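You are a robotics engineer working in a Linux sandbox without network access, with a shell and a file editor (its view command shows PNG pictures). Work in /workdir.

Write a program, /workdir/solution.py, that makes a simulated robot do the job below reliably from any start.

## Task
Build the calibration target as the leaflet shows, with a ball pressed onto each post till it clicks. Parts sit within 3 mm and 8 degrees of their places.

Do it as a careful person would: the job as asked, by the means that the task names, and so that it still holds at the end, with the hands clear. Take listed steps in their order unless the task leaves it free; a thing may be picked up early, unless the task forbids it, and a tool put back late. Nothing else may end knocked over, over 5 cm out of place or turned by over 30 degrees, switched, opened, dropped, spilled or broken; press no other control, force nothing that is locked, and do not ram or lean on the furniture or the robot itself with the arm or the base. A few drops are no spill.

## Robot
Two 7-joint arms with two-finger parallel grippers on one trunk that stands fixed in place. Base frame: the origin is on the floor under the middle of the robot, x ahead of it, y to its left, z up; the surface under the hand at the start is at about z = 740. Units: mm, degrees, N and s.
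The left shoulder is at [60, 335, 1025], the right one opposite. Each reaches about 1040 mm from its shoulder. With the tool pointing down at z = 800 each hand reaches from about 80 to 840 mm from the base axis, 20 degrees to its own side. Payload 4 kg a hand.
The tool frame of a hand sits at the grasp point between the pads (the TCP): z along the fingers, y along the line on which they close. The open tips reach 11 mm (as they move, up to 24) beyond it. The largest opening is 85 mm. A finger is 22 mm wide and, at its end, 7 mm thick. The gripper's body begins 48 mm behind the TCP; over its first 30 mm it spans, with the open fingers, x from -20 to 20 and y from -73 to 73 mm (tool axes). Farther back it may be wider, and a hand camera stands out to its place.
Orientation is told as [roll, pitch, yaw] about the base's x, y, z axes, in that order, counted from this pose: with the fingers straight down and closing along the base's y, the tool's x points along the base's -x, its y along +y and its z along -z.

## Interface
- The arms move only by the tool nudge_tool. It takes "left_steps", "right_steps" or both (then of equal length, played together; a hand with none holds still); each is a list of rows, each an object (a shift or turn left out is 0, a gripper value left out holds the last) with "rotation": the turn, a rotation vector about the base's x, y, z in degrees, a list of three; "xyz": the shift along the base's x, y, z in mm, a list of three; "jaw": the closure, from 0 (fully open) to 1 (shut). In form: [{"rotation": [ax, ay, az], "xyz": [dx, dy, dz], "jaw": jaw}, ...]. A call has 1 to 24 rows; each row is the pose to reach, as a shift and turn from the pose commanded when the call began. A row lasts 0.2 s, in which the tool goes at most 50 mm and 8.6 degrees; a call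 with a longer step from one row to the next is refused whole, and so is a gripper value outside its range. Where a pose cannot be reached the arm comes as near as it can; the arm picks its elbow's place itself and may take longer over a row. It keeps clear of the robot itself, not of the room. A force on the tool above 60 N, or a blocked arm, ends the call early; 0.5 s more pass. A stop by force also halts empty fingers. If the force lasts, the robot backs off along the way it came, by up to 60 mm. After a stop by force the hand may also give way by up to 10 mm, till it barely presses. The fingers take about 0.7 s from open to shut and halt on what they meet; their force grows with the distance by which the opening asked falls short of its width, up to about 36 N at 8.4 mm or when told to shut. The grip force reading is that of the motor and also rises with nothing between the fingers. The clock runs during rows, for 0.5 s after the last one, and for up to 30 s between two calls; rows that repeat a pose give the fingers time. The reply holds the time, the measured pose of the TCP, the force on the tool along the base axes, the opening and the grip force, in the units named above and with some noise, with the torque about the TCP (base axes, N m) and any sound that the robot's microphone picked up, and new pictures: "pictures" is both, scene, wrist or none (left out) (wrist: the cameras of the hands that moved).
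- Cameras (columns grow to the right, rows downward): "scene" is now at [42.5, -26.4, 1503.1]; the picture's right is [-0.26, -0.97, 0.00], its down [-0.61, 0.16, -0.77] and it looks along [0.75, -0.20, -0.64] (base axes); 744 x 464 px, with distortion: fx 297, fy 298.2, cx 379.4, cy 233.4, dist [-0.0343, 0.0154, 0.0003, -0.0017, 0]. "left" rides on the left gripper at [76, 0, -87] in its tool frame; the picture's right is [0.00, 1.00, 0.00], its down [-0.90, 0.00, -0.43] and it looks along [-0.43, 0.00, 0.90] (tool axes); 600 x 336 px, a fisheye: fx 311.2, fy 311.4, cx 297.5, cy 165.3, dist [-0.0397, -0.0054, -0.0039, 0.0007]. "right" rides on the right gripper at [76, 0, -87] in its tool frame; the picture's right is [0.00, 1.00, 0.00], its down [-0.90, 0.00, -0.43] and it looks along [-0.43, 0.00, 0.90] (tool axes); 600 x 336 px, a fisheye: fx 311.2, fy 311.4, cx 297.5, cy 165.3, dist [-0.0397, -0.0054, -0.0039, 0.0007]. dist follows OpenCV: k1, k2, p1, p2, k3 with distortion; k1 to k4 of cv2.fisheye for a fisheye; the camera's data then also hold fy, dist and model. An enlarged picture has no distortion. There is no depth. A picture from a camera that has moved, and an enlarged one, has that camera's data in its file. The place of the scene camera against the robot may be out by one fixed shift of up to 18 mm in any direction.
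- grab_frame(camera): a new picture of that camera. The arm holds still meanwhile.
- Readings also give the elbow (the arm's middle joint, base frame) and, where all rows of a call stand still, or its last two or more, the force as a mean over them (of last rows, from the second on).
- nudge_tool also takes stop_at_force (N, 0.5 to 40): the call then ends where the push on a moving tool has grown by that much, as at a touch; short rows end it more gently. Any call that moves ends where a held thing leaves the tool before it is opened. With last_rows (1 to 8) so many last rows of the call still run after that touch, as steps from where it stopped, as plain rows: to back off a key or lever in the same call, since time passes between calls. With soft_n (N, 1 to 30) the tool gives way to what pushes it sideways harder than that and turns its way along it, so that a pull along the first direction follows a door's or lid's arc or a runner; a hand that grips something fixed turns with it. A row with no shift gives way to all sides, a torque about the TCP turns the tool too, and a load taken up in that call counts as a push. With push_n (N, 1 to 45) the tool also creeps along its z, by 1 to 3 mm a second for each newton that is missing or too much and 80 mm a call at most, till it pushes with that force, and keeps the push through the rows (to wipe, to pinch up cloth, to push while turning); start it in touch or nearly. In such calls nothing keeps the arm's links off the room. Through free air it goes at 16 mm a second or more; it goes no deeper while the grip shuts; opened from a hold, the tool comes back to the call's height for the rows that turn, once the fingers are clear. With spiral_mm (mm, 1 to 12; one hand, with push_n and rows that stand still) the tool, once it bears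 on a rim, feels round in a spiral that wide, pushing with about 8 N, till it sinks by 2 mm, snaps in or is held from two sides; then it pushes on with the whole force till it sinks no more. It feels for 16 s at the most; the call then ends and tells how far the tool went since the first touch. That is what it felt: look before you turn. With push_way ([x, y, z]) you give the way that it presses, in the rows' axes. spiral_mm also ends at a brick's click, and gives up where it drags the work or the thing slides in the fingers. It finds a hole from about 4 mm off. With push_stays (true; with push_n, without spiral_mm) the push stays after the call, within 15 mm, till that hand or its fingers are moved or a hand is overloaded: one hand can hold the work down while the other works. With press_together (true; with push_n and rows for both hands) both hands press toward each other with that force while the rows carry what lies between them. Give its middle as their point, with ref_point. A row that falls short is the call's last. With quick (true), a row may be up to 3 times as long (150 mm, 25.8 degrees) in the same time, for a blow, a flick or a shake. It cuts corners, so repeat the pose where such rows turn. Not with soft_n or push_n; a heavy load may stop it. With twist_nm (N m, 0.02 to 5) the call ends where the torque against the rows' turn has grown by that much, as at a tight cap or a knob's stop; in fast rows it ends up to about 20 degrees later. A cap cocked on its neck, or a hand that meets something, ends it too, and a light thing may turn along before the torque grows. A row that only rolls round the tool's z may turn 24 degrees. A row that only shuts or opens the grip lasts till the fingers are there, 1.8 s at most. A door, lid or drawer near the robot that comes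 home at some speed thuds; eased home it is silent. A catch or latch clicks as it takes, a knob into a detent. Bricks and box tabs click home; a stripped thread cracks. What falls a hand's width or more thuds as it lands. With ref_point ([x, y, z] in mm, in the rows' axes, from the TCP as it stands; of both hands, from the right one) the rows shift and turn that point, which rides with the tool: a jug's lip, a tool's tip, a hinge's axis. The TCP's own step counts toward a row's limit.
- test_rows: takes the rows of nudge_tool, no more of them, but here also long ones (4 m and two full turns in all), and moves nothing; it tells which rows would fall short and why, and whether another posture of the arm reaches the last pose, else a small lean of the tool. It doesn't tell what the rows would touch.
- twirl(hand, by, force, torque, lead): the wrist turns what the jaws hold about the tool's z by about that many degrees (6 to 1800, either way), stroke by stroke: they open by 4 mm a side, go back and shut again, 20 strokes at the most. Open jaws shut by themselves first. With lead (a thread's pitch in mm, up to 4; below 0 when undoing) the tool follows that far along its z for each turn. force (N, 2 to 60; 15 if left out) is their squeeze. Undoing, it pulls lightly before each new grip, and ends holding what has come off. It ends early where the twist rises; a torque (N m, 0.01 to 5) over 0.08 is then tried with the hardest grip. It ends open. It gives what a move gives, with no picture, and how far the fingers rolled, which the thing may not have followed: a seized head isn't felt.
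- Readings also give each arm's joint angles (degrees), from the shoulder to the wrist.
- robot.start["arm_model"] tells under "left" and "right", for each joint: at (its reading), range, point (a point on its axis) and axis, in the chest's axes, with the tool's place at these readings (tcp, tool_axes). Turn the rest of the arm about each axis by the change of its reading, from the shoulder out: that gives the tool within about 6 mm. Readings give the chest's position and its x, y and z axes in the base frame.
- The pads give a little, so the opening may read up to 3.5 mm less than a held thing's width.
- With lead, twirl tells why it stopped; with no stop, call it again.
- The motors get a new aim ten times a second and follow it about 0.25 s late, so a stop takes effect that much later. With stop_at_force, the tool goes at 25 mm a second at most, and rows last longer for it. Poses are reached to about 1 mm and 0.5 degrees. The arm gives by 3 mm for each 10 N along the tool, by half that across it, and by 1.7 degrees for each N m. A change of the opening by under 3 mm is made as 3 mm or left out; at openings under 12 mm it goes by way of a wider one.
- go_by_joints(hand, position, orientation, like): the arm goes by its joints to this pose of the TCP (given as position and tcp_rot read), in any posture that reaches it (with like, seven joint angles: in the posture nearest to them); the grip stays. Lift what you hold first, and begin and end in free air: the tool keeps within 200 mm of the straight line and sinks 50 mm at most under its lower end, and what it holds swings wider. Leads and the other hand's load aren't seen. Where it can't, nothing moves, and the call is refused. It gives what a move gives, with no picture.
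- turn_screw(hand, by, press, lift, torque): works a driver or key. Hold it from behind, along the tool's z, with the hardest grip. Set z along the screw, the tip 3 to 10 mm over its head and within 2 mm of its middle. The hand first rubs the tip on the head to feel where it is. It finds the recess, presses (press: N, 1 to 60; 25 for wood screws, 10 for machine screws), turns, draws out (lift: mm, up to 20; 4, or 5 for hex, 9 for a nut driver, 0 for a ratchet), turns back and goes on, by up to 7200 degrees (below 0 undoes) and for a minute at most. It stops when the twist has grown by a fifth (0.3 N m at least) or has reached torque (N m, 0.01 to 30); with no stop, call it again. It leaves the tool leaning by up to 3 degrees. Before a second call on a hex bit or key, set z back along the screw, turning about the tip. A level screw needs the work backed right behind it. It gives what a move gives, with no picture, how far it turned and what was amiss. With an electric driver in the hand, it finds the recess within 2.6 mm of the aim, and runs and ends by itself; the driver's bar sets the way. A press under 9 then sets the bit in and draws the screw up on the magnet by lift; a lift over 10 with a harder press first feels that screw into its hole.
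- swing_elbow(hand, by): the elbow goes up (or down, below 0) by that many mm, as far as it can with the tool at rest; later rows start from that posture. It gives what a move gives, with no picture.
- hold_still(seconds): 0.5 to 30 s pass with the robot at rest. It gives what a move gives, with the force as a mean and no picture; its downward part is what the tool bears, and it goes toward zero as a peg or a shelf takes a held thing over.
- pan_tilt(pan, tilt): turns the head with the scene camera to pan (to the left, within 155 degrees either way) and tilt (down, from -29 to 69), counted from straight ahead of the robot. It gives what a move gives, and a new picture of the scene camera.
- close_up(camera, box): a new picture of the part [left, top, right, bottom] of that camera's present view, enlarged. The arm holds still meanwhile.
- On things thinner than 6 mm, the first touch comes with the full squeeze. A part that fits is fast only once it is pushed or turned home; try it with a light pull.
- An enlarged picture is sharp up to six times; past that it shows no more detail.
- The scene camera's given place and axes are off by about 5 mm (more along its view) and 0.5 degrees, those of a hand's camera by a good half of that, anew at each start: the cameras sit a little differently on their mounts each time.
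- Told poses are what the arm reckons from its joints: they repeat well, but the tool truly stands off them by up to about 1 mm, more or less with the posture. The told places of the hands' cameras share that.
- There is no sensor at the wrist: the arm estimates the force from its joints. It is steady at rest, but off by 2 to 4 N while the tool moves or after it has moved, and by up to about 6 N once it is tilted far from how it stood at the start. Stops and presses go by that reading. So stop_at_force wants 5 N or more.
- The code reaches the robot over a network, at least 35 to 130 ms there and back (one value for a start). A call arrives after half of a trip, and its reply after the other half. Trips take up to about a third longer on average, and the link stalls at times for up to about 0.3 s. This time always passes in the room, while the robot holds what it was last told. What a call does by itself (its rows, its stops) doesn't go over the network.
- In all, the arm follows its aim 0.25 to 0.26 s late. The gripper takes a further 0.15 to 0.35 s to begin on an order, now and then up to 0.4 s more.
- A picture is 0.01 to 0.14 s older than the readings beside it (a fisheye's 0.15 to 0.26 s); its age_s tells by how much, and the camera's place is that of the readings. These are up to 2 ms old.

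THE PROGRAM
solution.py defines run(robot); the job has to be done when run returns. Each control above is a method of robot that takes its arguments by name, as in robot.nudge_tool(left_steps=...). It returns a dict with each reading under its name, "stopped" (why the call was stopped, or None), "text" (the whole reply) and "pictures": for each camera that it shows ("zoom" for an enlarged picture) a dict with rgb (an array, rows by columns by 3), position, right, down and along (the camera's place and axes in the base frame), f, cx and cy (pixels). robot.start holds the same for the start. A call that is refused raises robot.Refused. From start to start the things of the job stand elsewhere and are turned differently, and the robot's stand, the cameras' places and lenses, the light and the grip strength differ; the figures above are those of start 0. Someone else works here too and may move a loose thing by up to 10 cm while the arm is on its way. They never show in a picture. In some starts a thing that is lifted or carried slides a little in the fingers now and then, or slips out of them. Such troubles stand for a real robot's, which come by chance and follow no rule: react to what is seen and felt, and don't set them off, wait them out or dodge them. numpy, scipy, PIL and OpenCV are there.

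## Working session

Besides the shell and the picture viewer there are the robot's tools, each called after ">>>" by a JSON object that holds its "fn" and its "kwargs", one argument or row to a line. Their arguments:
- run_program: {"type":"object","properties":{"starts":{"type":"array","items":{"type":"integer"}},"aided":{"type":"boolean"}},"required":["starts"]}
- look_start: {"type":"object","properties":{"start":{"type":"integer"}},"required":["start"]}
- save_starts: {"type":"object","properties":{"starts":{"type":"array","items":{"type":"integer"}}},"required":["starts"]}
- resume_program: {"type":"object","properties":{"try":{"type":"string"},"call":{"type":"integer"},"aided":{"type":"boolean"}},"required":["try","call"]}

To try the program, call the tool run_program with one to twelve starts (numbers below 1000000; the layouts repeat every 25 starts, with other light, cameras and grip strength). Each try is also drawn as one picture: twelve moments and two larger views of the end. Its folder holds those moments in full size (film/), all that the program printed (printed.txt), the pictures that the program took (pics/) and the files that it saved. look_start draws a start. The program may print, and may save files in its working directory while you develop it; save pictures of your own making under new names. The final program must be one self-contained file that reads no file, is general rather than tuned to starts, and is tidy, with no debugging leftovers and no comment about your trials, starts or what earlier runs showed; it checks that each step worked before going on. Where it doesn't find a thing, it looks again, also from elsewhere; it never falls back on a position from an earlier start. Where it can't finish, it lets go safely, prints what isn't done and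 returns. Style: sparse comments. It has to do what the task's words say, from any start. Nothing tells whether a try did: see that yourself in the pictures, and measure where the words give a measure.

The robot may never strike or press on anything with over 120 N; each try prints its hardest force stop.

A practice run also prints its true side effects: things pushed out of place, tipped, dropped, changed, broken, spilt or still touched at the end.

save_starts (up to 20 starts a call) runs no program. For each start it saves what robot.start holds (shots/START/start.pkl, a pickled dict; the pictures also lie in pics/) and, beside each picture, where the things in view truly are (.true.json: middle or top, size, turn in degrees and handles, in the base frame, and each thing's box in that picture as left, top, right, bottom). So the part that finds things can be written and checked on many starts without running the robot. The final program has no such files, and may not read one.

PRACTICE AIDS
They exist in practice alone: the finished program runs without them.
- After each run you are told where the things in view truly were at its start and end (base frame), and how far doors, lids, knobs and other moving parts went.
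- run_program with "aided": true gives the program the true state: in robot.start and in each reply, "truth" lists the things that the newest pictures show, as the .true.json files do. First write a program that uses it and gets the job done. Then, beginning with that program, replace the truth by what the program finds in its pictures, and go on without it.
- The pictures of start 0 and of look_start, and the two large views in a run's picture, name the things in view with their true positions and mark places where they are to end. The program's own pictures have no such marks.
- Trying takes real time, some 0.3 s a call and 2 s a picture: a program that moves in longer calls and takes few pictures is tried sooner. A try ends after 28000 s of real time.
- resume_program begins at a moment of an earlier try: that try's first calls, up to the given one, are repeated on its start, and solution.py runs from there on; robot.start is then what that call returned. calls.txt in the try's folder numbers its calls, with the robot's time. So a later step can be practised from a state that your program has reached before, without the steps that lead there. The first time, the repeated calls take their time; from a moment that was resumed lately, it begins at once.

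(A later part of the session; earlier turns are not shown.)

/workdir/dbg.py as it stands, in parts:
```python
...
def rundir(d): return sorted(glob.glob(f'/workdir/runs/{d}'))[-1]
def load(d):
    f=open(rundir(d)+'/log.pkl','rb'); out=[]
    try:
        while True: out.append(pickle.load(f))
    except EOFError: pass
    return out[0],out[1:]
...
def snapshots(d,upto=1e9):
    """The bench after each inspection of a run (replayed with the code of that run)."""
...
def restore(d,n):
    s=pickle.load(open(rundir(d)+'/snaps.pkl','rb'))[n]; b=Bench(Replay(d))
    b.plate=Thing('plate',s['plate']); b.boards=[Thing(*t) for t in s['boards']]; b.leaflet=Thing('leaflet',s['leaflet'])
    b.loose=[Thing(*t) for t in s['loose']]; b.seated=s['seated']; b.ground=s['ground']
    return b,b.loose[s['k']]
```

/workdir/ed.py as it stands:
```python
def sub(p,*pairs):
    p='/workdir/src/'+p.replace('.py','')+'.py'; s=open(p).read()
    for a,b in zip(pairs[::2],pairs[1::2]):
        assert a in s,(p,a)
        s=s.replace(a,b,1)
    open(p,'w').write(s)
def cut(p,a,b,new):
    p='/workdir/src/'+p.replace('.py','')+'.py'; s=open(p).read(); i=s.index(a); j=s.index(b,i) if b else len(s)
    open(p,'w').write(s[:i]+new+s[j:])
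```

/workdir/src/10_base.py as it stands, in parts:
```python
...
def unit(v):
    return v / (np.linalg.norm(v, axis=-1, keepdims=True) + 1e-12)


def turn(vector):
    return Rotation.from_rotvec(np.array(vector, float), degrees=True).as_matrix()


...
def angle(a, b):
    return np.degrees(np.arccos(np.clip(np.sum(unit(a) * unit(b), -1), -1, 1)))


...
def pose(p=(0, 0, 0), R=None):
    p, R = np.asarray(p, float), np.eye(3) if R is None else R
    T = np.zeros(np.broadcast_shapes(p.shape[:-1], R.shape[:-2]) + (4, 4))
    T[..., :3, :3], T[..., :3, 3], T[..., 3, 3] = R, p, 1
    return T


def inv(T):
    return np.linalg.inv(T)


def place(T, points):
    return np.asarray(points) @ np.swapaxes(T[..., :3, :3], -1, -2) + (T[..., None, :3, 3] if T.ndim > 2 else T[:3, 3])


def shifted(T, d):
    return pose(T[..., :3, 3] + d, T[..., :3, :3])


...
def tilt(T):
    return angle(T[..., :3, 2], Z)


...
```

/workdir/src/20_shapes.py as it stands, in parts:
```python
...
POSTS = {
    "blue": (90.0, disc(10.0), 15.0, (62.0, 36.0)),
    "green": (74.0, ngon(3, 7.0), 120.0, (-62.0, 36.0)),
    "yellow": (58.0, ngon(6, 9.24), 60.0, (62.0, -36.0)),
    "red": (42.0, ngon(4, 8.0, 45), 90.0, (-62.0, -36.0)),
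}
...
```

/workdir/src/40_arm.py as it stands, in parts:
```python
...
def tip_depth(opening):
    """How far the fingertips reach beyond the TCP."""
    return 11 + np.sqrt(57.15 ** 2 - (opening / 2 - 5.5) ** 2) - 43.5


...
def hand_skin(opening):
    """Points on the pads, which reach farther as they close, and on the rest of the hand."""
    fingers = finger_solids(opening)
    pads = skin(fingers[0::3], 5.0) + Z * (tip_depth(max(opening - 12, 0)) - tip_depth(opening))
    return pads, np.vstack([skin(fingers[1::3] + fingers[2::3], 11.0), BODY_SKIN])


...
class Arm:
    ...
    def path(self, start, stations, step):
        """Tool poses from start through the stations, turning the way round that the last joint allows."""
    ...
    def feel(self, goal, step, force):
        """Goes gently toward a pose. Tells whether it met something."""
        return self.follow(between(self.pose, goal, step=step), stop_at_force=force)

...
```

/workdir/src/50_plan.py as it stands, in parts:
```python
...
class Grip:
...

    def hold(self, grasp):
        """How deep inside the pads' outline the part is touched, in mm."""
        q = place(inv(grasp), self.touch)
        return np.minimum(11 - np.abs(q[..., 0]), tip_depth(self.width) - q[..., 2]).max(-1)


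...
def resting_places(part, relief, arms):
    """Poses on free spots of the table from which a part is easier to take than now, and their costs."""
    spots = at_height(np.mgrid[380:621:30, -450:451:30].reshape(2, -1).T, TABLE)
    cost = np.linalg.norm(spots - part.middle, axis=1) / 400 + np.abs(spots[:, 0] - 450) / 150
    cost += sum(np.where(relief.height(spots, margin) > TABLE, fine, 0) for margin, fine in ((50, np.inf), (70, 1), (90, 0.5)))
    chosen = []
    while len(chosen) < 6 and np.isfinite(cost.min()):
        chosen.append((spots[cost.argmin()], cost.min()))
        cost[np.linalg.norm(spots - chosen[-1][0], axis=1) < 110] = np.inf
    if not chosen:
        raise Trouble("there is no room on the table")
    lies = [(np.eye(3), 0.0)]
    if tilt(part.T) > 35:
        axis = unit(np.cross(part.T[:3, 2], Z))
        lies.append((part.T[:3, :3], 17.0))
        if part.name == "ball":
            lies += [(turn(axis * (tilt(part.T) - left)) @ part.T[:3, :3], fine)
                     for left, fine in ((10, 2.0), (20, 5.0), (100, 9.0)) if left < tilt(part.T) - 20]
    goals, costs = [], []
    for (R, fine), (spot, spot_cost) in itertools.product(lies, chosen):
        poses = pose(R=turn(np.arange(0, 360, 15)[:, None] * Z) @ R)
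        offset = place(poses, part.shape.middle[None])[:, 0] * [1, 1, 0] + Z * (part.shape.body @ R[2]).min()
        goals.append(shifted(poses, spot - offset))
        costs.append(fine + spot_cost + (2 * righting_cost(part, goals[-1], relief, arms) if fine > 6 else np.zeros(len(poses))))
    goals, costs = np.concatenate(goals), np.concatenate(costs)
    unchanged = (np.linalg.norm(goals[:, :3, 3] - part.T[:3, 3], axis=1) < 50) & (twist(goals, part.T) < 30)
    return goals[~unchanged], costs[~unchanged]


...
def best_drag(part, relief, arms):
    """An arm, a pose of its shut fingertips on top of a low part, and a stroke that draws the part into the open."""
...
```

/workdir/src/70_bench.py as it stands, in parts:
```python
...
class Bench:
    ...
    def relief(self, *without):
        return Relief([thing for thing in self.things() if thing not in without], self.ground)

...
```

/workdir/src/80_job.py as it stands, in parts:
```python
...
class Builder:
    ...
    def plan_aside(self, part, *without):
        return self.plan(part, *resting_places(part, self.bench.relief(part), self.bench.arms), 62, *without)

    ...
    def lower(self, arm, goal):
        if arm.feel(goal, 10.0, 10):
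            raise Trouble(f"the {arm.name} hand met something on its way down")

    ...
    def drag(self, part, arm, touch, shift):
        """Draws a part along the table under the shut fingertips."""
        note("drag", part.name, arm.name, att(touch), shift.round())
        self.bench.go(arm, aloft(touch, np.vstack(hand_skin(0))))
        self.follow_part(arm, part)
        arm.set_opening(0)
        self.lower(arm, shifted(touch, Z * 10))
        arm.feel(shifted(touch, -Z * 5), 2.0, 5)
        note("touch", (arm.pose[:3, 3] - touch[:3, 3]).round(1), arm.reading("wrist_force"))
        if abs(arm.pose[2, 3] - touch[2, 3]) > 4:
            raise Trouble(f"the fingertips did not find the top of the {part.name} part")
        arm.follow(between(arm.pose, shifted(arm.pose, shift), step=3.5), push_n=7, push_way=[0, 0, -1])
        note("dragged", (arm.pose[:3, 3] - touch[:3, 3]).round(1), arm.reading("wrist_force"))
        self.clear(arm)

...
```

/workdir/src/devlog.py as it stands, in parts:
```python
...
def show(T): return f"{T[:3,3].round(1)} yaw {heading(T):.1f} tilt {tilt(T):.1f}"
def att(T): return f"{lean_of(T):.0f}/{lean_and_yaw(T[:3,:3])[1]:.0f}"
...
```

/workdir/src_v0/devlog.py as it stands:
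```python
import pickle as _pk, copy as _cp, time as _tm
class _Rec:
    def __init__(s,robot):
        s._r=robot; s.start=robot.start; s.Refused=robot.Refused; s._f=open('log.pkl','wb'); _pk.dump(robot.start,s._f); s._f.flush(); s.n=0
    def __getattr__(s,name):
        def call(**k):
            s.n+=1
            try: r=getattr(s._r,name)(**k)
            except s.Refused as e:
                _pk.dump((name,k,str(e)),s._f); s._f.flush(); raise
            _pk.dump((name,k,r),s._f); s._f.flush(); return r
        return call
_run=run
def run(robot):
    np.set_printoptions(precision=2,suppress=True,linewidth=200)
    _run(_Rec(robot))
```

```bash
cd /workdir && cat src/10_base.py && cat src/60_survey.py
```

```text
"""Builds the calibration target: tile, four posts, then a ball pressed onto each post."""
import collections
import functools
import itertools

import cv2
import numpy as np
from scipy.spatial import ConvexHull
from scipy.spatial.transform import Rotation

# ---------------------------------------------------------------- geometry

X, Y, Z = np.eye(3)
DOWN = np.diag([-1.0, 1.0, -1.0])
HANDS = ("left", "right")


class Trouble(Exception):
    """A step did not work."""


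class Lost(Trouble):
    """A thing was not found anywhere."""


MISHAPS = Trouble, IndexError, ValueError, cv2.error


def unit(v):
    return v / (np.linalg.norm(v, axis=-1, keepdims=True) + 1e-12)


def turn(vector):
    return Rotation.from_rotvec(np.array(vector, float), degrees=True).as_matrix()


def turn_of(R):
    return Rotation.from_matrix(R).as_rotvec(degrees=True)


def angle(a, b):
    return np.degrees(np.arccos(np.clip(np.sum(unit(a) * unit(b), -1), -1, 1)))


def swing(a, b):
    """The shortest rotation that takes direction a to b."""
    axis = np.cross(a, b)
    return turn(unit(axis if np.linalg.norm(axis) > 1e-9 else np.cross(a, [0.6, 0.8, 0])) * angle(a, b))


def wrap(degrees, period=360.0):
    return (degrees + period / 2) % period - period / 2


def pose(p=(0, 0, 0), R=None):
    p, R = np.asarray(p, float), np.eye(3) if R is None else R
    T = np.zeros(np.broadcast_shapes(p.shape[:-1], R.shape[:-2]) + (4, 4))
    T[..., :3, :3], T[..., :3, 3], T[..., 3, 3] = R, p, 1
    return T


def inv(T):
    return np.linalg.inv(T)


def place(T, points):
    return np.asarray(points) @ np.swapaxes(T[..., :3, :3], -1, -2) + (T[..., None, :3, 3] if T.ndim > 2 else T[:3, 3])


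def shifted(T, d):
    return pose(T[..., :3, 3] + d, T[..., :3, :3])


def heading(T):
    return np.degrees(np.arctan2(T[1, 0], T[0, 0]))


def tilt(T):
    return angle(T[..., :3, 2], Z)


def twist(A, B):
    """The angle of the turn between two poses."""
    return np.degrees(np.arccos(np.clip((np.sum(A[..., :3, :3] * B[..., :3, :3], (-1, -2)) - 1) / 2, -1, 1)))


def turned(T, angles):
    return [T @ pose(R=turn(Z * a)) for a in angles]


def leaning(tilts, step):
    """Upright, and tipped by these angles in all directions about a level y axis."""
    return [np.eye(3)] + [turn(Z * way) @ turn(Y * t) for t in tilts for way in range(0, 360, step)]


def ngon(n, inradius, first=0.0):
    a = np.radians(first + 360.0 * np.arange(n) / n)
    return inradius / np.cos(np.pi / n) * np.c_[np.cos(a), np.sin(a)]


def disc(radius, n=24):
    return ngon(n, radius * (1 + np.cos(np.pi / n)) / 2)


def rectangle(length, width):
    return np.array([[1, 1], [-1, 1], [-1, -1], [1, -1]]) * [length / 2, width / 2]


def grown(outline, by):
    """A convex, anticlockwise outline with its sides moved outward."""
    along = unit(np.roll(outline, -1, 0) - outline)
    a = np.c_[along[:, 1], -along[:, 0]]
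    b = np.roll(a, 1, 0)
    return outline + by * (a + b) / (1 + np.sum(a * b, 1))[:, None]


def at_height(outline, z):
    return np.c_[outline, np.full(len(outline), z)]


def corners(low, high):
    return np.array([[x, y, z] for x in (low[0], high[0]) for y in (low[1], high[1]) for z in (low[2], high[2])], float)


# ---------------------------------------------------------------- finding things

def mosaic(pictures, T):
    """One view from enlarged pictures of one camera."""
    f = pictures[0]["f"]
    centres = np.array([[p["cx"], p["cy"]] for p in pictures]) * [[f / p["f"]] for p in pictures]
    sizes = np.array([p["rgb"].shape[1::-1] for p in pictures]) * [[f / p["f"]] for p in pictures]
    centre = centres.max(0)
    size = (centre - centres + sizes).max(0).astype(int)
    rgb = np.zeros((size[1], size[0], 3), np.uint8)
    for p, own in zip(pictures, centres):
        warp = np.c_[np.eye(2) * f / p["f"], centre - own + (f / p["f"] - 1) / 2]
        cv2.warpAffine(p["rgb"], warp, size, rgb, cv2.INTER_LINEAR, cv2.BORDER_TRANSPARENT)
    return View({"rgb": rgb, "f": f, "cx": centre[0], "cy": centre[1]}, T)


def overhead(view, level, cell=3.0, size=(460, 300)):
    """The picture as it would look from far above, if all lay at that level."""
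    far = 1e5
    T = pose([650, 0, level + far], np.array([-Y, -X, -Z]).T)
    top = View({"rgb": np.zeros((size[1], size[0], 3)), "f": far / cell, "cx": size[0] / 2, "cy": size[1] / 2}, T)
    grid = np.stack(np.meshgrid(*map(np.arange, size)), -1)
    top.rgb = view.sample(view.project(top.on_level(grid, level)), cv2.GaussianBlur(view.rgb, (0, 0), 1.0))
    return top


def sweep(view, outline, level, yaws, count):
    """The likeliest places of a level outline anywhere on the table."""
    top = overhead(view, level)
    shape = Shape("outline", [], [Solid(corners([-1, -1, -1], [1, 1, 1]))], outline)
    found = [vote for yaw in yaws for vote in votes(top, shape, pose([650, 0, level], turn(Z * yaw)), 560, 4)]
    best = []
    for _, T in sorted(found, key=lambda vote: -vote[0]):
        if len(best) < count and all(np.linalg.norm(T[:3, 3] - other[:3, 3]) > 60 for other in best):
            best.append(T)
    return best


def fixture(view, name, starts, radius, reaches=(7, 4, 2, 1)):
    """The share of edge found for the best fit of a thing that stands level, and that thing."""
    shape = SHAPES[name]
    starts = [moved for T in starts for moved in level_slides(view, shape, T, radius, 2)]
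    T, share, _ = best_fit([view], shape, starts, [20, 20, 0.01, 0.002, 0.002, 5], reaches=reaches)
    return share, Thing(name, T)


def plate_places(view):
    outline = [drawn(rectangle(*PLATE_SIZE), 0, 8, PLAIN), drawn(rectangle(46, 46), 0, 6, PLAIN)]
    outline += [drawn(disc(10, 8) + post[3], 0, 9, PLAIN) for post in POSTS.values()]
    return sweep(view, joined(outline), TABLE + PLATE_HEIGHT, np.arange(0, 180, 4), 4)


def board_places(view):
    outline = drawn(rectangle(BOARD_SIZE, BOARD_SIZE), 0, 10, PLAIN)
    return [shifted(T, -Z * BOARD_HEIGHT) for T in sweep(view, outline, TABLE + BOARD_HEIGHT, np.arange(0, 90, 3), 4)]


def find_leaflet(view):
    outline = drawn(np.array([[220.0, 60], [-220, 60], [-210, 0], [210, 0]]), 0, 8, PLAIN)
    outline = tuple(column[outline[0][:, 1] < 59] for column in outline)
    _, rough = fixture(view, "leaflet", sweep(view, outline, TABLE, np.arange(-135, -44, 2), 6), 30)
    return fixture(view, "leaflet", [rough.T @ pose(Y * y) for y in (-20, -15, -10, -5, 0, 5)], 1, (2, 1, 1))[1]


def register(view, things):
    """The pose of the camera that best puts these things where the picture shows them."""
    edges = [(thing.T, *thing.shape.edges(place(inv(thing.T), view.eye))) for thing in things]
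    lines = joined([(place(T, points), along @ T[:3, :3].T, out @ T[:3, :3].T, kind) for T, points, along, out, kind in edges])
    group = Shape("group", [], [Solid(lines[0])], lines)
    starts = [slides(view, group, pose(view.T[:3, 2] * depth), 45, 1)[0] for depth in range(-24, 25, 12)]
    return inv(best_fit([view], group, starts, [20, 20, 20, 1, 1, 1], reaches=(6, 4, 2, 1))[0]) @ view.T


def balance(view, relief):
    """Gains that give the bare table in this view its usual colour."""
    points = at_height(np.mgrid[330:800:12, -550:550:12].reshape(2, -1).T, TABLE)
    pixels = view.project(points)
    pixels = pixels[view.inside(pixels) & (relief.height(points, 26) <= TABLE) & ~view.hidden(points)]
    return WOOD / np.median(view.sample(pixels[None])[0], 0) if len(pixels) > 20 else np.ones(3)


def foreign(view, known):
    """Where the view shows large things other than the table and those that are known."""
    tint = np.log(cv2.GaussianBlur(view.rgb, (0, 0), 1.5) + 8) - np.log(WOOD + 8)
    plain = (np.abs(tint[..., 0] - tint[..., 2]) < 0.16) & (np.abs(tint[..., 0] - tint[..., 1]) < 0.09)
    size = 32 * view.scale(view.aim)
    return spread(1 - spread((plain | (spread(known, 4) > 0)).astype(np.uint8), size), size + 2)


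def hull_of(view, mask):
    """A map of how high the things in the mask, or beyond the view, may stand."""
    xy = np.stack(np.mgrid[:Relief.SIZE[0]:5, :Relief.SIZE[1]:5], -1) * Relief.CELL + Relief.CORNER + 4
    standing, ground = xy[..., 0] > 300, np.full(xy.shape[:2], TABLE, np.float32)
    for z in np.arange(TABLE, TABLE + 270, 15):
        pixels = view.project(np.dstack([xy, np.full(xy.shape[:2], z)]))
        standing &= (view.sample(pixels, mask) > 0) | ~view.inside(pixels)
        ground[standing] = z + 15
    return ground.repeat(5, 0).repeat(5, 1)


def set_down(view, name, T, supports):
    """The pose moved along the line of sight till the part rests on the table or on a support."""
    shape, options = SHAPES[name], []
    drop = T[2, 3] - place(T, shape.body)[:, 2].min()
    for level in (TABLE + PLATE_HEIGHT, TABLE + BOARD_HEIGHT, TABLE):
        options.append(lowered(view, shape, T, level + drop))
        body = place(options[-1], shape.body)
        if supports.height(body[body[:, 2] < level + 1.5].mean(0)) >= level - 1:
            break
    return options[-1]


def outline_match(view, share, shape, T, radius):
    """Slides a shape's silhouette over an image of how well the colour suits. Gives the score and the shifted pose."""
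    middle = place(T, shape.middle)
    shrink = min(1.0, 1.2 / view.scale(middle))
    key = shape.name, round(shrink, 1)
    if key not in view.memory:
        view.memory[key] = np.pad(cv2.resize(share, None, fx=key[1], fy=key[1], interpolation=cv2.INTER_AREA) - 0.3, 200)
    scale = view.scale(middle) * key[1]
    pixels = [(view.project(place(T, solid.points)) + 0.5) * key[1] + 199.5 for solid in shape.solids[:2]]
    low, high = np.floor(np.vstack(pixels).min(0)).astype(int), np.ceil(np.vstack(pixels).max(0)).astype(int) + 1
    span = int(radius * scale) + 1
    if low.min() < span or np.any(high + span > view.memory[key].shape[::-1]):
        return 0.0, T
    mask = np.zeros((high - low)[::-1], np.uint8)
    for p in pixels:
        cv2.fillConvexPoly(mask, cv2.convexHull(np.round((p - low) * 8).astype(np.int32)), 1, shift=3)
    window = view.memory[key][low[1] - span:high[1] + span, low[0] - span:high[0] + span]
    _, score, _, best = cv2.minMaxLoc(cv2.matchTemplate(window, mask.astype(np.float32), cv2.TM_CCORR))
    return score / scale ** 2, shifted(T, view.T[:3, :2] @ (np.array(best) - span) / scale)


def meeting(views, points):
    """The point nearest to the lines of sight through these points."""
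    across = [np.eye(3) - np.outer(ray, ray) for ray in (unit(p - view.eye) for view, p in zip(views, points))]
    return np.linalg.solve(sum(across) + 1e-3 * np.eye(3), sum(A @ p for A, p in zip(across, points)) + 1e-3 * np.mean(points, 0))


def fit_post(views, shares, name, middle, supports, radius):
    """Poses that the post near middle may have, with their share of edge found, the likeliest first."""
    shape, (_, foot, symmetry, _) = SHAPES[name], POSTS[name]
    flat_down = turn(Z * -np.degrees(np.arctan2(*(foot[0] + foot[1])[::-1])))
    rough = []
    for R in leaning((90, 72, 108) + ((50, 25) if len(views) > 1 else ()), 12) @ flat_down:
        T = pose(middle - R @ shape.middle, R)
        scores, poses = zip(*(outline_match(view, share, shape, T, radius) for view, share in zip(views, shares)))
        T = pose(meeting(views, [place(moved, shape.middle) for moved in poses]) - R @ shape.middle, R)
        rough.append((sum(scores), set_down(views[0], name, T, supports) if len(views) == 1 else T))
    best = rough[:1]
    for score, T in sorted(rough, key=lambda found: -found[0]):
        if len(best) < 4 and all(angle(T[:3, 2], other[:3, 2]) > 40 for _, other in best):
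            best.append((score, T))
    top = max(score for score, _ in best)
    found = []
    for score, T in best:
        if score >= top - 0.25 * abs(top):
            upright = tilt(T) < 1
            slack = [4, 4, 4 if len(views) > 1 else 0.2] + ([0.3, 0.3, 15] if upright else [8, 8, 8])
            for _ in range(1 if upright else 2):
                T, share, _ = best_fit(views, shape, turned(T, np.arange(0, symmetry, 20 if upright else 30)), slack)
            found.append((share + 0.5 * score / max(top, 1) + 0.03 * upright, T, share))
    return [item[1:] for item in sorted(found, key=lambda item: -item[0])]


def colour_patches(view, name, free, level):
    """Patches that suit a post in colour and size: how well each pixel does, and their middle at that level."""
    share = colour_share(name, view.rgb) * free
    count, labels, stats, centres = cv2.connectedComponentsWithStats(spread((share > 0.5).astype(np.uint8), 2))
    for k in sorted(range(1, count), key=lambda k: -stats[k, 4])[:4]:
        middle = view.on_level(centres[k], level)
        if 120 < stats[k, 4] / view.scale(middle) ** 2 < 3500:
            yield np.where(free, share * (labels == k), 0.3).astype(np.float32), middle


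def find_post(view, name, free, supports):
    """Things that may be this post, with their scores."""
    found = []
    for own, middle in colour_patches(view, name, free, TABLE + 25):
        view.memory = {}
        # A standing post looks much like one that lies pointing away; standing is the safer guess.
        for T, edge in fit_post([view], [own], name, middle, supports, 25)[:2]:
            found.append((edge + 0.1 * (tilt(T) < 5), Thing(name, T, 5.0 if tilt(T) < 5 else 7.0)))
    return found


def bright_spots(view, free, radius, count):
    """Pixels in the middle of whitish patches of about that radius (mm)."""
    white = np.log(view.rgb.min(-1) + 8)
    size = radius * view.scale(view.aim)
    blobs = cv2.GaussianBlur(white, (0, 0), 0.45 * size) - cv2.GaussianBlur(white, (0, 0), 1.3 * size)
    return peaks(blobs * free, 0.8 * size, count)


def pallor(view, centre):
    """How white a ball at this place looks, from 0 to 1."""
    across = swing(Z, view.eye - centre)[:, :2]
    rgb = view.sample(view.project(centre + np.vstack([disc(r, 12) for r in (3, 7, 10.5)]) @ across.T)[None])[0] + 8
    return np.mean((rgb.min(1) > 0.72 * rgb.max(1)) & (rgb.min(1) > 0.55 * rgb.max()) & (rgb.max() > 1.05 * WOOD[0]))


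def find_balls(view, free, supports):
    shape, found = SHAPES["ball"], []
    for pixel in bright_spots(view, free, BALL_RADIUS, 24):
        T = set_down(view, "ball", pose(view.on_level(pixel, TABLE + BALL_FLAT)), supports)
        T, share, _ = best_fit([view], shape, level_slides(view, shape, T, 8, 2), [5, 5, 0.1, 0.01, 0.01, 0.01], reaches=(3, 1.5))
        found.append((share * pallor(view, T[:3, 3]), Thing("ball", set_down(view, "ball", T, supports), 3.0)))
    return distinct(found, 20)


def hole_contrast(view, centre, frames):
    """How clearly a dark hole shows in a ball that is turned in these ways."""
    marks = at_height(np.vstack([disc(1.8, 8), disc(5.0, 12)]), -BALL_FLAT)
    grey = view.sample(view.project(place(pose(centre, frames), marks)), np.log(view.rgb.mean(-1) + 8))
    facing = np.sum(-frames[:, :, 2] * unit(view.eye - centre + BALL_FLAT * frames[:, :, 2]), -1)
    contrast = np.percentile(grey[:, 8:], 20, axis=1) - grey[:, :8].mean(1)
    return np.where(facing > 0.12, np.minimum(contrast, 0.5) - 0.08, 0)


def outline_cut(view, centre, frames):
    """How much better the outline suits a ball that is turned in these ways, with its flat, than a whole sphere."""
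    sight, radii = unit(view.eye - centre), np.arange(11.0, 15.5, 0.1)
    out = unit(at_height(disc(1, 120), 0)) @ swing(Z, sight).T
    profile = cv2.blur(view.sample(view.project(centre + out[:, None] * radii[:, None])), (1, 3))
    contrast = np.linalg.norm(np.gradient(profile, axis=1), axis=-1) / (np.linalg.norm(profile, axis=-1) + 40)
    strength = contrast / (contrast.max(1, keepdims=True) + 0.01)
    across, along = -frames[:, :, 2] @ out.T, np.abs(frames[:, :, 2] @ sight)[:, None]
    dip = np.arccos(np.minimum(BALL_CUT / BALL_RADIUS / np.hypot(across, along), 1)) - np.arctan2(along, across)
    radius = BALL_RADIUS * np.cos(np.maximum(dip, 0))
    cut, whole = (strength[np.arange(len(out)), np.searchsorted(radii, r - 0.05)] for r in (radius, BALL_RADIUS))
    return 0.025 * (cut - whole) @ ~view.hidden(centre + out * radii[-1])


def fit_ball(views, middle):
    """The pose of the ball that lies near middle, and its share of edge found."""
    shape, slack = SHAPES["ball"], [4, 4, 4, 0.01, 0.01, 0.01]
    fits = [best_fit([view], shape, slides(view, shape, pose(middle), 16, 3), slack, reaches=(3, 1.5, 0.7, 0.4))
            for view in views]
    clear = [(view, T[:3, 3]) for view, (T, share, _) in zip(views, fits) if share > 0.5]
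    while True:
        if len(clear) < 2:
            return pose(middle), 0.0
        centre = meeting(*zip(*clear))
        apart = [np.linalg.norm(np.cross(centre - seen, unit(seen - view.eye))) for view, seen in clear]
        if max(apart) < 3.5:
            break
        del clear[np.argmax(apart)]
    clear = [(view, view.eye + unit(seen - view.eye) * np.linalg.norm(centre - view.eye)) for view, seen in clear]
    clear = [(view, fit([view], shape, pose(seen), slack, reaches=(1.0, 0.5, 0.4))[0][:3, 3]) for view, seen in clear]
    frames = np.array(leaning(range(32, 181, 4), 4))
    signs = sum(hole_contrast(view, seen, frames) + outline_cut(view, seen, frames) for view, seen in clear)
    best = np.argmax(np.where(signs > 0.07, signs - tilt(frames) / 500, -1))
    note("flat", [round(f[1], 2) for f in fits], "apart", np.round(apart, 1), signs.max().round(2), tilt(frames[best]).round(), centre)
    return pose(centre, frames[best]), max(share for _, share, _ in fits)


def distinct(found, distance):
    best = []
    for score, thing in sorted(found, key=lambda item: -item[0]):
        if all(np.linalg.norm(thing.middle - other.middle) > distance for _, other in best):
            best.append((score, thing))
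    return best


def chequers(views, poses):
    """How clearly the tile's pattern shows at these poses."""
    cells = SQUARE * (np.mgrid[0:4, 0:4].reshape(2, -1).T[1:] - 1.5)
    black = (np.abs(cells[:, None] - BLACK_SQUARES).sum(-1) < 1).any(1)
    total = 0
    for view in views:
        grey = view.sample(view.project(place(poses, at_height(cells, TILE_HEIGHT))), np.log(view.rgb.mean(-1) + 8))
        total += grey[:, ~black].mean(1) - grey[:, black].mean(1) - grey[:, ~black].std(1) - grey[:, black].std(1)
    return total / len(views)


def tile_poses(views, tops):
    """The poses that best explain the pattern with the middle of its face near one of these points."""
    turns = np.array([swing(Z, R[:, 2]) @ turn(Z * yaw) for R in leaning((20,), 45) for yaw in range(0, 360, 10)])
    found = []
    for top in tops:
        poses = pose(top - TILE_HEIGHT * turns[:, :, 2], turns)
        score = chequers(views, poses)
        found += [(score[k], poses[k]) for k in np.argsort(-score)[:2]]
    return [T for _, T in sorted(found, key=lambda item: -item[0])]


def pattern_spots(view, free, count):
    """Pixels amid small black squares on white."""
    grey = np.log(view.rgb.max(-1) + 8)
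    size = SQUARE * view.scale(view.aim)
    dark = np.clip(-spread(-spread(grey, 0.9 * size), 0.9 * size) - grey - 0.5, 0, 0.6) * free
    return peaks(cv2.GaussianBlur(dark, (0, 0), 1.2 * size), 2 * size, count)


def find_tile(view, free, supports):
    shape, found = SHAPES["tile"], []
    offsets = at_height(np.mgrid[-9:10:3, -9:10:3].reshape(2, -1).T, 0)
    for pixel in pattern_spots(view, free, 3):
        poses = [set_down(view, "tile", T, supports) for T in tile_poses([view], view.on_level(pixel, TABLE + 24) + offsets)[:3]]
        T, share, _ = best_fit([view], shape, poses, [4, 4, 1, 10, 10, 8], reaches=(3, 2, 1))
        found.append((share, Thing("tile", T, 3.0)))
    return distinct(found, 30)


def fit_tile(views, T):
    """The pose of the tile that lies near T, and its share of edge found."""
    shape, face = SHAPES["tile"], Z * TILE_HEIGHT
    alone = [best_fit([view], shape, slides(view, shape, T, 18), [5, 5, 5, 8, 8, 8])[0] for view in views]
    middle = meeting(views, [place(seen, face) for seen in alone])
    starts = [T] + [shifted(seen, middle - place(seen, face)) for seen in [T] + alone] + tile_poses(views, [middle])
    return best_fit(views, shape, starts, [4, 4, 4, 8, 8, 8])[:2]


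FINDERS = {"tile": find_tile, "ball": find_balls}


def presence(view, thing):
    """How well the view's colours suit a part at its pose, from 0 to 1."""
    if thing.name == "ball":
        return pallor(view, thing.middle)
    if thing.name == "tile":
        return float(chequers([view], shifted(thing.T, at_height(np.mgrid[-3:4, -3:4].reshape(2, -1).T, 0))).max())
    axis = place(thing.T, np.arange(SOCKET_DEPTH + 2, POSTS[thing.name][0] - PIN_LENGTH)[:, None] * Z)
    return 1.5 * np.mean(colour_share(thing.name, view.sample(view.project(axis)[None])) > 0.3)


def rested(shape, T):
    """A measured pose, made to stand exactly on its support where it nearly does."""
    if tilt(T) < 3:
        T = pose(T[:3, 3], swing(T[:3, 2], Z) @ T[:3, :3])
    body = place(T, shape.body)
    levels = TABLE + np.array([0, BOARD_HEIGHT, PLATE_HEIGHT]) - body[:, 2].min()
    sunk = levels[np.abs(levels).argmin()]
    return shifted(T, Z * sunk) if abs(sunk) < 2.5 and tilt(T) < 3 else T


def sits_at(part, goal):
    off = inv(goal) @ part.T
    return np.linalg.norm(place(off, part.shape.middle) - part.shape.middle) < 2.5 and tilt(off) < 4 and \
        (part.name in ("ball", "blue") or abs(heading(off)) < 7)


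def gripped(part, T):
    """A part's pose in the tool's frame after the pads have centred and squared it."""
    R = T[:3, :3]
    k = np.abs(R[1]).argmax()
    if part.name == "tile" or (part.name in POSTS and k == 2):
        R = swing(R[:, k] * np.sign(R[1, k]), Y) @ R
    elif part.name in POSTS:
        R = swing(R[:, 2], R[:, 2] * [1, 0, 1]) @ R
    middle = place(T, part.shape.middle) * [1, 0, 1]
    return pose(middle - R @ part.shape.middle, R)
```

```bash
cd /workdir && cat src/30_vision.py && cat src/devlog.py && cat t17.py
```

```text
# ---------------------------------------------------------------- fitting shapes to pictures

def spread(image, radius):
    return cv2.dilate(image, cv2.getStructuringElement(cv2.MORPH_ELLIPSE, (2 * int(round(radius)) + 1,) * 2))


def colour_share(name, rgb):
    """How surely, from 0 to 1, these colours are those of that post."""
    r, g, b = np.moveaxis(np.log(np.maximum(rgb, 0) + 8), -1, 0)
    if name == "red":
        excess = (r - np.maximum(g, b) - 0.55) / 0.3
    elif name == "green":
        excess = (g - np.maximum(r, b) - 0.15) / 0.25
    elif name == "blue":
        excess = np.minimum((b - r - 0.45) / 0.3, (b - g - 0.15) / 0.2)
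    else:
        excess = np.minimum((g - b - 0.85) / 0.35, np.minimum(0.75 - (r - g), r - g + 0.15) / 0.15)
    return np.clip(excess, 0, 1)


class View:
    """A picture without distortion, the camera's pose and the solids that may hide things in it."""

    def __init__(self, picture, T):
        self.rgb = cv2.GaussianBlur(picture["rgb"].astype(np.float32), (0, 0), 0.7)
        self.f, self.centre = picture["f"], np.array([picture["cx"], picture["cy"]]) - 0.5
        self.T, self.screens, self.memory = T, [], {}

    @property
    def eye(self):
        return self.T[:3, 3]

    @property
    def aim(self):
        """The point of the table in the middle of the picture."""
        return self.on_level(np.array(self.rgb.shape[1::-1]) / 2, TABLE)

    def project(self, points):
        q = (points - self.eye) @ self.T[:3, :3]
        return q[..., :2] / np.maximum(q[..., 2:], 1e-3) * self.f + self.centre

    def scale(self, point):
        """Pixels to the millimetre there."""
        return self.f / max((point - self.eye) @ self.T[:3, 2], 1.0)

    def rays(self, pixels):
        flat = (np.asarray(pixels, float) - self.centre) / self.f
        return unit(np.concatenate([flat, np.ones_like(flat[..., :1])], -1) @ self.T[:3, :3].T)

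    def on_level(self, pixels, z):
        rays = self.rays(pixels)
        return self.eye + rays * (z - self.eye[2]) / np.minimum(rays[..., 2:], -1e-3)

    def inside(self, pixels, margin=2):
        return np.all((pixels > margin) & (pixels < np.array(self.rgb.shape[1::-1]) - 1 - margin), -1)

    def sample(self, pixels, image=None):
        return cv2.remap(self.rgb if image is None else image, pixels.astype(np.float32), None,
                         cv2.INTER_LINEAR, borderMode=cv2.BORDER_REPLICATE)

    def edginess(self, shrink):
        """For six directions, how clearly the shrunken picture has an edge across it."""
        if shrink not in self.memory:
            image = cv2.resize(self.rgb, None, fx=shrink, fy=shrink, interpolation=cv2.INTER_AREA)
            slope = np.stack(np.gradient(image, axis=(1, 0)), -1) / (np.linalg.norm(image, axis=-1) + 40)[..., None, None]
            size = [np.linalg.norm(slope @ np.float32([np.cos(a), np.sin(a)]), axis=-1) for a in np.arange(6) * np.pi / 6]
            clear = [np.maximum(size[k] - size[k - 3], 0) for k in range(6)]
            self.memory[shrink] = [cv2.GaussianBlur(cv2.dilate(c / (c + 0.03), np.ones((3, 3))), (0, 0), 1.0) for c in clear]
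        return self.memory[shrink]

    def hidden(self, points):
        hidden = np.zeros(len(points), bool)
        for solid, T in self.screens:
            back = inv(T)
            hidden |= solid.crossed(place(back, self.eye), place(back, points)) < 1
        return hidden

    def silhouette(self, solids, T, mask=None):
        mask = np.zeros(self.rgb.shape[:2], np.uint8) if mask is None else mask
        for solid in solids:
            pixels = np.clip(self.project(place(T, solid.points)), -2e4, 2e4)
            cv2.fillConvexPoly(mask, cv2.convexHull(np.round(pixels * 8).astype(np.int32)), 1, shift=3)
        return mask


class Marks:
    """The steps in colour that lie across a shape's edges, within reach (mm) of where a pose puts them."""

    def __init__(self, view, shape, T, reach):
        points, along, out, kind = shape.edges(place(inv(T), view.eye))
        world = place(T, points)
        keep = view.inside(view.project(world), 3) & ~view.hidden(world)
        self.view, self.points, self.kind = view, points[keep], kind[keep]
        self.scale = view.scale(place(T, shape.middle))
        self.count = len(self.points)
        if not self.count:
            return
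        self.pixels = view.project(world[keep])
        step = view.project(place(T, self.points + 0.1 * along[keep])) - self.pixels
        self.weight = np.clip(np.linalg.norm(step, axis=1) / (0.1 * self.scale), 0.2, 1)
        tangent = unit(step)
        outward = view.project(place(T, self.points + 0.1 * out[keep])) - self.pixels
        self.normal = tangent[:, ::-1] * [1, -1]
        self.normal *= np.where(np.sum(self.normal * outward, 1) < 0, -1, 1)[:, None]
        self.offsets, self.strength = self.search(shape, tangent, int(np.ceil(max(reach * self.scale, 2.5))))

    def search(self, shape, tangent, span):
        pad = int(max(4, 1.2 * self.scale))
        steps = np.arange(-span - pad - 2, span + pad + 3)
        line = self.pixels[:, None] + steps[None, :, None] * self.normal[:, None]
        lanes = [self.view.sample(line + k * tangent[:, None]) for k in (-1.5, 0, 1.5)]
        profile = sum(lanes) / 3
        slope = np.gradient(profile, axis=1)
        size = np.linalg.norm(slope, axis=-1)
        contrast = size / (np.linalg.norm(profile, axis=-1) + 40)
        askew = np.linalg.norm(lanes[2] - lanes[0], axis=-1) / (3 * size + 1e-6)
        strength = contrast ** 2 / (contrast ** 2 + 0.012 ** 2) / (1 + (askew / 0.45) ** 4)
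        kind = self.kind[:, None]
        if shape.coloured:
            share = colour_share(shape.name, profile)
            within, beyond = np.max([np.roll(share, k, 1) for k in (3, pad)], 0), np.roll(share, -3, 1)
            strength *= np.where(kind == COLOURED, (0.5 + 0.5 * within) * (1 - 0.6 * beyond), 1)
        before = np.max([np.roll(contrast, k, 1) for k in range(3, pad + 1)], 0)
        strength *= np.where(kind == FACE, 1 - 0.8 * before ** 2 / (before ** 2 + 0.018 ** 2), 1)
        strength *= np.where(kind == DARK, np.clip(slope.sum(-1) / (size + 1e-6), 0, 1) * np.clip(contrast / 0.08, 0, 1), 1)
        left, right = np.roll(size, 1, 1), np.roll(size, -1, 1)
        strength *= (size >= left) & (size > right) & (np.abs(steps) <= span)
        exact = steps + np.clip((right - left) / (2 * np.maximum(2 * size - left - right, 1e-6)), -0.5, 0.5)
        best = np.argsort(-strength * np.exp(-0.3 * (steps / span) ** 2), 1)[:, :4]
        return np.take_along_axis(exact, best, 1), np.take_along_axis(strength, best, 1)

    def match(self, T, width):
        """For each edge point: how far (mm) the likeliest step lies, and how much that counts."""
        moved = np.sum((self.view.project(place(T, self.points)) - self.pixels) * self.normal, 1)
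        miss = (self.offsets - moved[:, None]) / self.scale
        vote = self.strength / (1 + (miss / max(width, 0.8 / self.scale)) ** 2) ** 2
        best = vote.argmax(1)[:, None]
        return np.take_along_axis(miss, best, 1)[:, 0], np.take_along_axis(vote, best, 1)[:, 0]

    def slopes(self, T, pivot):
        """How the edge points move across their edges for a shift (mm) and a turn about pivot (degrees)."""
        world = place(T, self.points)
        q = (world - self.view.eye) @ self.view.T[:3, :3]
        across = np.c_[self.normal, -np.sum(self.normal * q[:, :2], 1) / q[:, 2]] * self.view.f / q[:, 2:] / self.scale
        across = across @ self.view.T[:3, :3].T
        return np.c_[across, np.radians(np.cross(world - pivot, across))]


def fit(views, shape, T, slack, reaches=(4.0, 2.0, 1.0, 0.5), axes=None, pivot=None):
    """Moves a shape onto its edges in the views. Gives its pose, the share of edge found and the number of edge points.

    slack tells how far it may shift along (mm) and turn about (degrees) the axes.
    """
    start, pivot = T, shape.middle if pivot is None else pivot
    both = np.kron(np.eye(2), np.eye(3) if axes is None else axes)
    prior = both @ np.diag(1 / np.square(slack)) @ both.T
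    for reach in reaches:
        marks = [m for m in (Marks(view, shape, T, reach) for view in views) if m.count]
        for width in (0.7, 0.55, 0.4, 0.3, 0.3):
            centre = place(T, pivot)
            gone = np.r_[centre - place(start, pivot), turn_of(T[:3, :3] @ start[:3, :3].T)]
            H, g = prior.copy(), -prior @ gone
            for m in marks:
                miss, vote = m.match(T, width * reach)
                J = m.slopes(T, centre)
                weight = vote * m.weight * np.where(m.kind == PLAIN, 0.4, 1) / (0.3 + 0.5 / m.scale) ** 2
                H += J.T @ (J * weight[:, None])
                g += J.T @ (weight * miss)
            step = np.linalg.solve(H, g)
            T = pose(centre + step[:3], turn(step[3:])) @ shifted(T, -centre)
    return (T, *agreement(views, shape, T))


def votes(view, shape, T, radius, count):
    """The likeliest shifts of a shape across the line of sight by up to radius (mm), as pairs of a score and a pose."""
    marks = Marks(view, shape, T, 0.5)
    if not marks.count:
        return [(0.0, T)]
    shrink = min(1.0, round(1.3 / marks.scale, 2))
    span = int(radius * marks.scale * shrink) + 1
    total = np.zeros((2 * span + 1, 2 * span + 1), np.float32)
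    sector = np.round(np.arctan2(marks.normal[:, 1], marks.normal[:, 0]) * 6 / np.pi).astype(int) % 6
    for k in np.unique(sector):
        response = np.pad(view.edginess(shrink)[k], span + 1)
        for u, v in np.round(marks.pixels[sector == k] * shrink).astype(int):
            total += response[v + 1:v + 2 * span + 2, u + 1:u + 2 * span + 2]
    return [(total[v, u] / marks.count, shifted(T, view.T[:3, :2] @ [u - span, v - span] / (shrink * marks.scale)))
            for u, v in peaks(total, 2, count)]


def peaks(image, radius, count):
    """The pixels of the highest peaks."""
    found = np.argwhere((image == spread(image, radius)) & (image > image.min()))
    return found[np.argsort(-image[tuple(found.T)])[:count], ::-1]


def slides(view, shape, T, radius, count=3):
    return [T for _, T in votes(view, shape, T, radius, count)] or [T]


def lowered(view, shape, T, z):
    """The pose moved along the line of sight till its origin is at that height."""
    ray = place(T, shape.middle) - view.eye
    return shifted(T, ray * (z - T[2, 3]) / ray[2])


def level_slides(view, shape, T, radius, count=3):
    return [lowered(view, shape, moved, T[2, 3]) for moved in slides(view, shape, T, radius, count)]


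def best_fit(views, shape, starts, slack, **options):
    return max((fit(views, shape, T, slack, **options) for T in starts), key=lambda found: found[1])


def agreement(views, shape, T):
    found = total = count = 0
    for m in (Marks(view, shape, T, 0.8) for view in views):
        if m.count:
            weight = m.weight * np.where(m.kind == PLAIN, 0.4, 1)
            found += weight @ m.match(T, max(0.45, 1.3 / m.scale))[1]
            total, count = total + weight.sum(), count + m.count
    return found / max(total, 1e-6), count




import pickle as _pk, time as _tm
_N=[0,None,_tm.time()]
def show(T): return f"{T[:3,3].round(1)} yaw {heading(T):.1f} tilt {tilt(T):.1f}"
def att(T): return f"{lean_of(T):.0f}/{lean_and_yaw(T[:3,:3])[1]:.0f}"
def rel(arm,T):
    a=arm.pose; g=inv(a)@T; m=arm.part.shape.middle
    return f"{(place(g,m)-place(arm.held,m)).round(1)}{turn_of(g[:3,:3]@arm.held[:3,:3].T).round(1)}"
def note(*a):
    s=' '.join(map(str,(_N[0],*a))).replace('np.float64','').replace('np.float32','')
    if _N[1]: _N[1].write(s+'\n'); _N[1].flush()
    else: print(s)
class _Rec:
    def __init__(s,robot):
        s._r=robot; s.start=robot.start; s.Refused=robot.Refused; s._f=open('log.pkl','wb'); _pk.dump(robot.start,s._f); s._f.flush()
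    def __getattr__(s,name):
        def call(**k):
            _N[0]+=1
            try: r=getattr(s._r,name)(**k)
            except s.Refused as e:
                _pk.dump((name,k,str(e)),s._f); s._f.flush(); raise
            q=dict(r)
            if q.get('pictures'): q['pictures']={c:{a:b for a,b in p.items() if a!='rgb'} for c,p in r['pictures'].items()}
            _pk.dump((name,k,q),s._f); s._f.flush(); return r
        return call
_run=run
def run(robot):
    np.set_printoptions(precision=2,suppress=True,linewidth=200,legacy='1.25')
    _N[1]=open('notes.txt','w')
    _run(_Rec(robot))
    note('real',round(_tm.time()-_N[2]),'cpu',round(_tm.process_time()))
from dbg import *
d=sys.argv[1]; ns=[int(a) for a in sys.argv[2:]]
pm=picmap(d); ns=[min(pm,key=lambda k:abs(k-n)) for n in ns]
pics(d,ns,4,400)
```

```bash
cd /workdir && cat > /tmp/e.py <<'E'
exec(open('ed.py').read())
sub('50_plan','''    def hold(self, grasp):
        """How deep inside the pads' outline the part is touched, in mm."""
        q = place(inv(grasp), self.touch)
        return np.minimum(11 - np.abs(q[..., 0]), tip_depth(self.width) - q[..., 2]).max(-1)
''','''    def depth(self, grasp, points):
        """How deep these points of the part lie inside the pads' outline, in mm."""
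        q = place(inv(grasp), points)
        return np.minimum(11 - np.abs(q[..., 0]), tip_depth(self.width) - q[..., 2])

    def hold(self, grasp):
        return self.depth(grasp, self.touch).max(-1)
''',
'''        if part.name in POSTS:
            cost += np.maximum(25 - angle(''','''        if part.name in POSTS:
            foot = part.shape.solids[0].samples[::4]
            proud = np.abs(found[:, :3, 1] @ (foot - part.shape.middle).T) > grip.width / 2 + 0.7
            cost[(proud & (grip.depth(found, foot) > -1)).any(1)] = np.inf
            cost += np.maximum(25 - angle(''',
'''        axis = unit(np.cross(part.T[:3, 2], Z))
        lies.append((part.T[:3, :3], 17.0))
        if part.name == "ball":
            lies += [(turn(axis * (tilt(part.T) - left)) @ part.T[:3, :3], fine)
                     for left, fine in ((10, 2.0), (20, 5.0), (100, 9.0)) if left < tilt(part.T) - 20]
''','''        axis, now = unit(np.cross(part.T[:3, 2], Z)), tilt(part.T)
        tilts = [(92, 17.0)] if part.name in POSTS else [(now, 17.0)]
        if part.name == "ball":
            tilts += [(left, fine) for left, fine in ((10, 2.0), (20, 5.0), (100, 9.0)) if left < now - 20]
        lies += [(turn(axis * (now - left)) @ part.T[:3, :3], fine) for left, fine in tilts]
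''')
sub('80_job','''        self.lower(arm, shifted(touch, Z * 10))
        arm.feel(shifted(touch, -Z * 5), 2.0, 5)
''','''        higher = max(part.top - place(touch, hand_skin(0)[0])[:, 2].min(), 0)
        self.lower(arm, shifted(touch, Z * (higher + 10)))
        arm.feel(shifted(touch, -Z * 5), 2.0, 5)
''','''        if abs(arm.pose[2, 3] - touch[2, 3]) > 4:
''','''        if not -4 < arm.pose[2, 3] - touch[2, 3] < higher + 4:
''')
E
python3 /tmp/e.py && cat > t24.py <<'E'
exec(open('dbg.py').read())
d='026_start28'
S=pickle.load(open(rundir(d)+'/snaps.pkl','rb')) if os.path.exists(rundir(d)+'/snaps.pkl') else snapshots(d)
print([(n,s['loose'][s['k']][0],round(tilt(s['loose'][s['k']][1]))) for n,s in S.items()])
for n in [n for n,s in S.items() if tilt(s['loose'][s['k']][1])>110][:3]:
    b,part=restore(d,n); B=Builder(b); t=time.time()
    plan=B.plan_aside(part)
    print(n,show(part.T), plan and (plan.arm.name,plan.cost,plan.grip.width,att(part.T@plan.grasp),plan.grip.hold(plan.grasp),show(plan.goal)),time.time()-t)
    try:
        a,S_,s=best_drag(part,b.relief(part),b.arms); print(a.name,show(S_),s,part.top - place(S_, hand_skin(0)[0])[:, 2].min())
    except Trouble as e: print(e)
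E
python3 t24.py
```

```text
[(50, 'tile', 0), (85, 'tile', 0), (117, 'tile', 0), (166, 'blue', 0), (215, 'green', 0), (263, 'yellow', 0), (296, 'yellow', 77), (329, 'yellow', 94), (368, 'yellow', 94), (408, 'yellow', 0), (446, 'yellow', 130), (475, 'yellow', 130), (504, 'yellow', 130), (533, 'yellow', 130), (559, 'yellow', 130), (588, 'yellow', 130), (617, 'yellow', 130), (646, 'yellow', 129), (672, 'yellow', 130), (715, 'yellow', 130), (744, 'yellow', 130), (773, 'yellow', 130), (799, 'yellow', 130), (828, 'yellow', 130)]
446 [588.9 -24.5 778.3] yaw 72.4 tilt 129.6 None 0.7525835037231445
left [569.6 -35.7 793.9] yaw 60.0 tilt 180.0 [-75.     0.03   0.  ] 16.215920796553064
475 [589.4 -25.4 778.2] yaw 71.6 tilt 129.6 None 0.639289140701294
left [570.  -36.4 794. ] yaw 60.0 tilt 180.0 [-75.     0.59   0.  ] 15.971376074158798
504 [589.4 -25.4 777.8] yaw 71.3 tilt 129.5 None 0.6365265846252441
left [569.9 -36.3 793.6] yaw 60.0 tilt 180.0 [-74.99   1.     0.  ] 15.965136810528179
```

```bash
cd /workdir && nproc && (python3 t12.py 020_start6 195 yellow 12 1 > /tmp/y.txt & python3 t12.py 020_start6 244 red 12 1 > /tmp/r.txt & python3 t12.py 020_start6 146 green 12 1 > /tmp/g.txt & wait); tail -n 13 /tmp/y.txt /tmp/r.txt /tmp/g.txt | cut -c1-200
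```

```text
2
==> /tmp/y.txt <==
([824.0, -404.0, 748.0], 93, -176) r11 48/-174>45 h3 t0 | insert 1 3
([492.0, -103.0, 748.0], 93, -18) r10 41/-18>53 h5 t0 | insert 1 3
([543.0, 34.0, 748.0], 93, -62) r10 41/-60>53 h3 t0 | insert 1 3
([400.0, -125.0, 748.0], 93, 163) l12 33/-17>60 h5 t0 | insert 1 3
([466.0, 250.0, 748.0], 93, 73) l8 63/73>30 h5 t0 | insert 1 3
([582.0, 499.0, 748.0], 93, 101) l19 5/-79>6 h7 t92 | l8 62/56>30 h5 t0 | insert 1 4
([414.0, 488.0, 748.0], 93, 100) l19 5/100>6 h7 t92 | l7 62/70>30 h5 t0 | insert 1 4
([390.0, 113.0, 748.0], 93, -174) r12 33/6>60 h5 t0 | insert 1 3
([649.0, 431.0, 748.0], 93, -80) l9 48/-80>45 h5 t0 | insert 1 2
([605.0, -64.0, 748.0], 93, 14) r23 3/-76>2 h5 t92 | l7 62/44>30 h5 t0 | insert 1 4
([663.0, 361.0, 757.0], 93, 22) l19 3/-158>2 h6 t92 | r7 62/-38>30 h5 t0 | insert 1 4
([465.0, 347.0, 748.0], 93, -147) r10 41/-148>53 h3 t0 | insert 1 2
Counter({2: 8, 3: 4})

==> /tmp/r.txt <==
([824.0, -404.0, 748.0], 92, -176) r23 17/-176>17 h3 t92 | r8 62/-56>30 h3 t0 | insert 1 4
([492.0, -103.0, 748.0], 92, -18) l19 2/162>2 h6 t92 | r9 55/-33>38 h3 t0 | insert 1 4
([543.0, 34.0, 748.0], 92, -62) r19 2/-62>2 h6 t92 | r8 62/-62>30 h4 t0 | insert 1 5
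([400.0, -125.0, 748.0], 92, 163) l20 6/163>6 h6 t92 | l8 62/58>30 h4 t0 | insert 1 5
([466.0, 250.0, 748.0], 92, 73) l8 62/73>30 h4 t0 | insert 1 3
([582.0, 499.0, 748.0], 92, 101) l19 2/-79>2 h6 t92 | l8 62/56>30 h4 t0 | insert 1 4
([414.0, 488.0, 748.0], 92, 100) l20 6/100>6 h6 t92 | l8 62/70>30 h4 t0 | insert 1 4
([390.0, 113.0, 748.0], 92, -174) r19 2/6>2 h6 t92 | l8 62/66>30 h4 t0 | insert 1 5
([649.0, 431.0, 748.0], 92, -80) l9 55/-80>38 h3 t0 | insert 1 2
([605.0, -64.0, 748.0], 92, 14) r23 2/104>2 h5 t92 | l8 62/44>30 h4 t0 | insert 1 2
([663.0, 361.0, 757.0], 92, 22) l22 14/23>14 h3 t92 | r8 62/-38>30 h4 t0 | insert 1 3
([465.0, 347.0, 748.0], 92, -147) r11 62/-149>30 h3 t0 | insert 1 2
Counter({3: 9, 2: 3})

==> /tmp/g.txt <==
([824.0, -404.0, 747.0], 90, -176) r11 53/-176>38 h4 t0 | insert 1 3
([492.0, -103.0, 747.0], 90, -18) r10 38/-18>53 h4 t0 | insert 1 3
([543.0, 34.0, 747.0], 90, -62) r10 38/-62>53 h3 t0 | insert 1 3
([400.0, -125.0, 747.0], 90, 163) l12 30/-17>60 h4 t0 | insert 1 3
([466.0, 250.0, 747.0], 90, 73) l8 60/73>30 h4 t0 | insert 1 2
([582.0, 499.0, 747.0], 90, 101) l20 0/-79>2 h5 t92 | l8 55/56>38 h4 t0 | insert 1 4
([414.0, 488.0, 747.0], 90, 100) l20 0/-80>2 h5 t92 | l8 55/55>38 h4 t0 | insert 1 4
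([390.0, 113.0, 747.0], 90, -174) r12 30/6>60 h4 t0 | insert 1 3
([605.0, -64.0, 747.0], 90, 14) r25 15/-76>15 h4 t92 | l7 62/44>30 h4 t0 | insert 1 4
([465.0, 347.0, 747.0], 90, -147) r10 38/-148>53 h3 t0 | insert 1 2
([430.0, 307.0, 747.0], 90, -77) r7 60/-77>30 h4 t0 | insert 1 2
([372.0, 364.0, 747.0], 90, 69) l9 38/69>53 h4 t0 | insert 1 2
Counter({2: 9, 3: 3})
```

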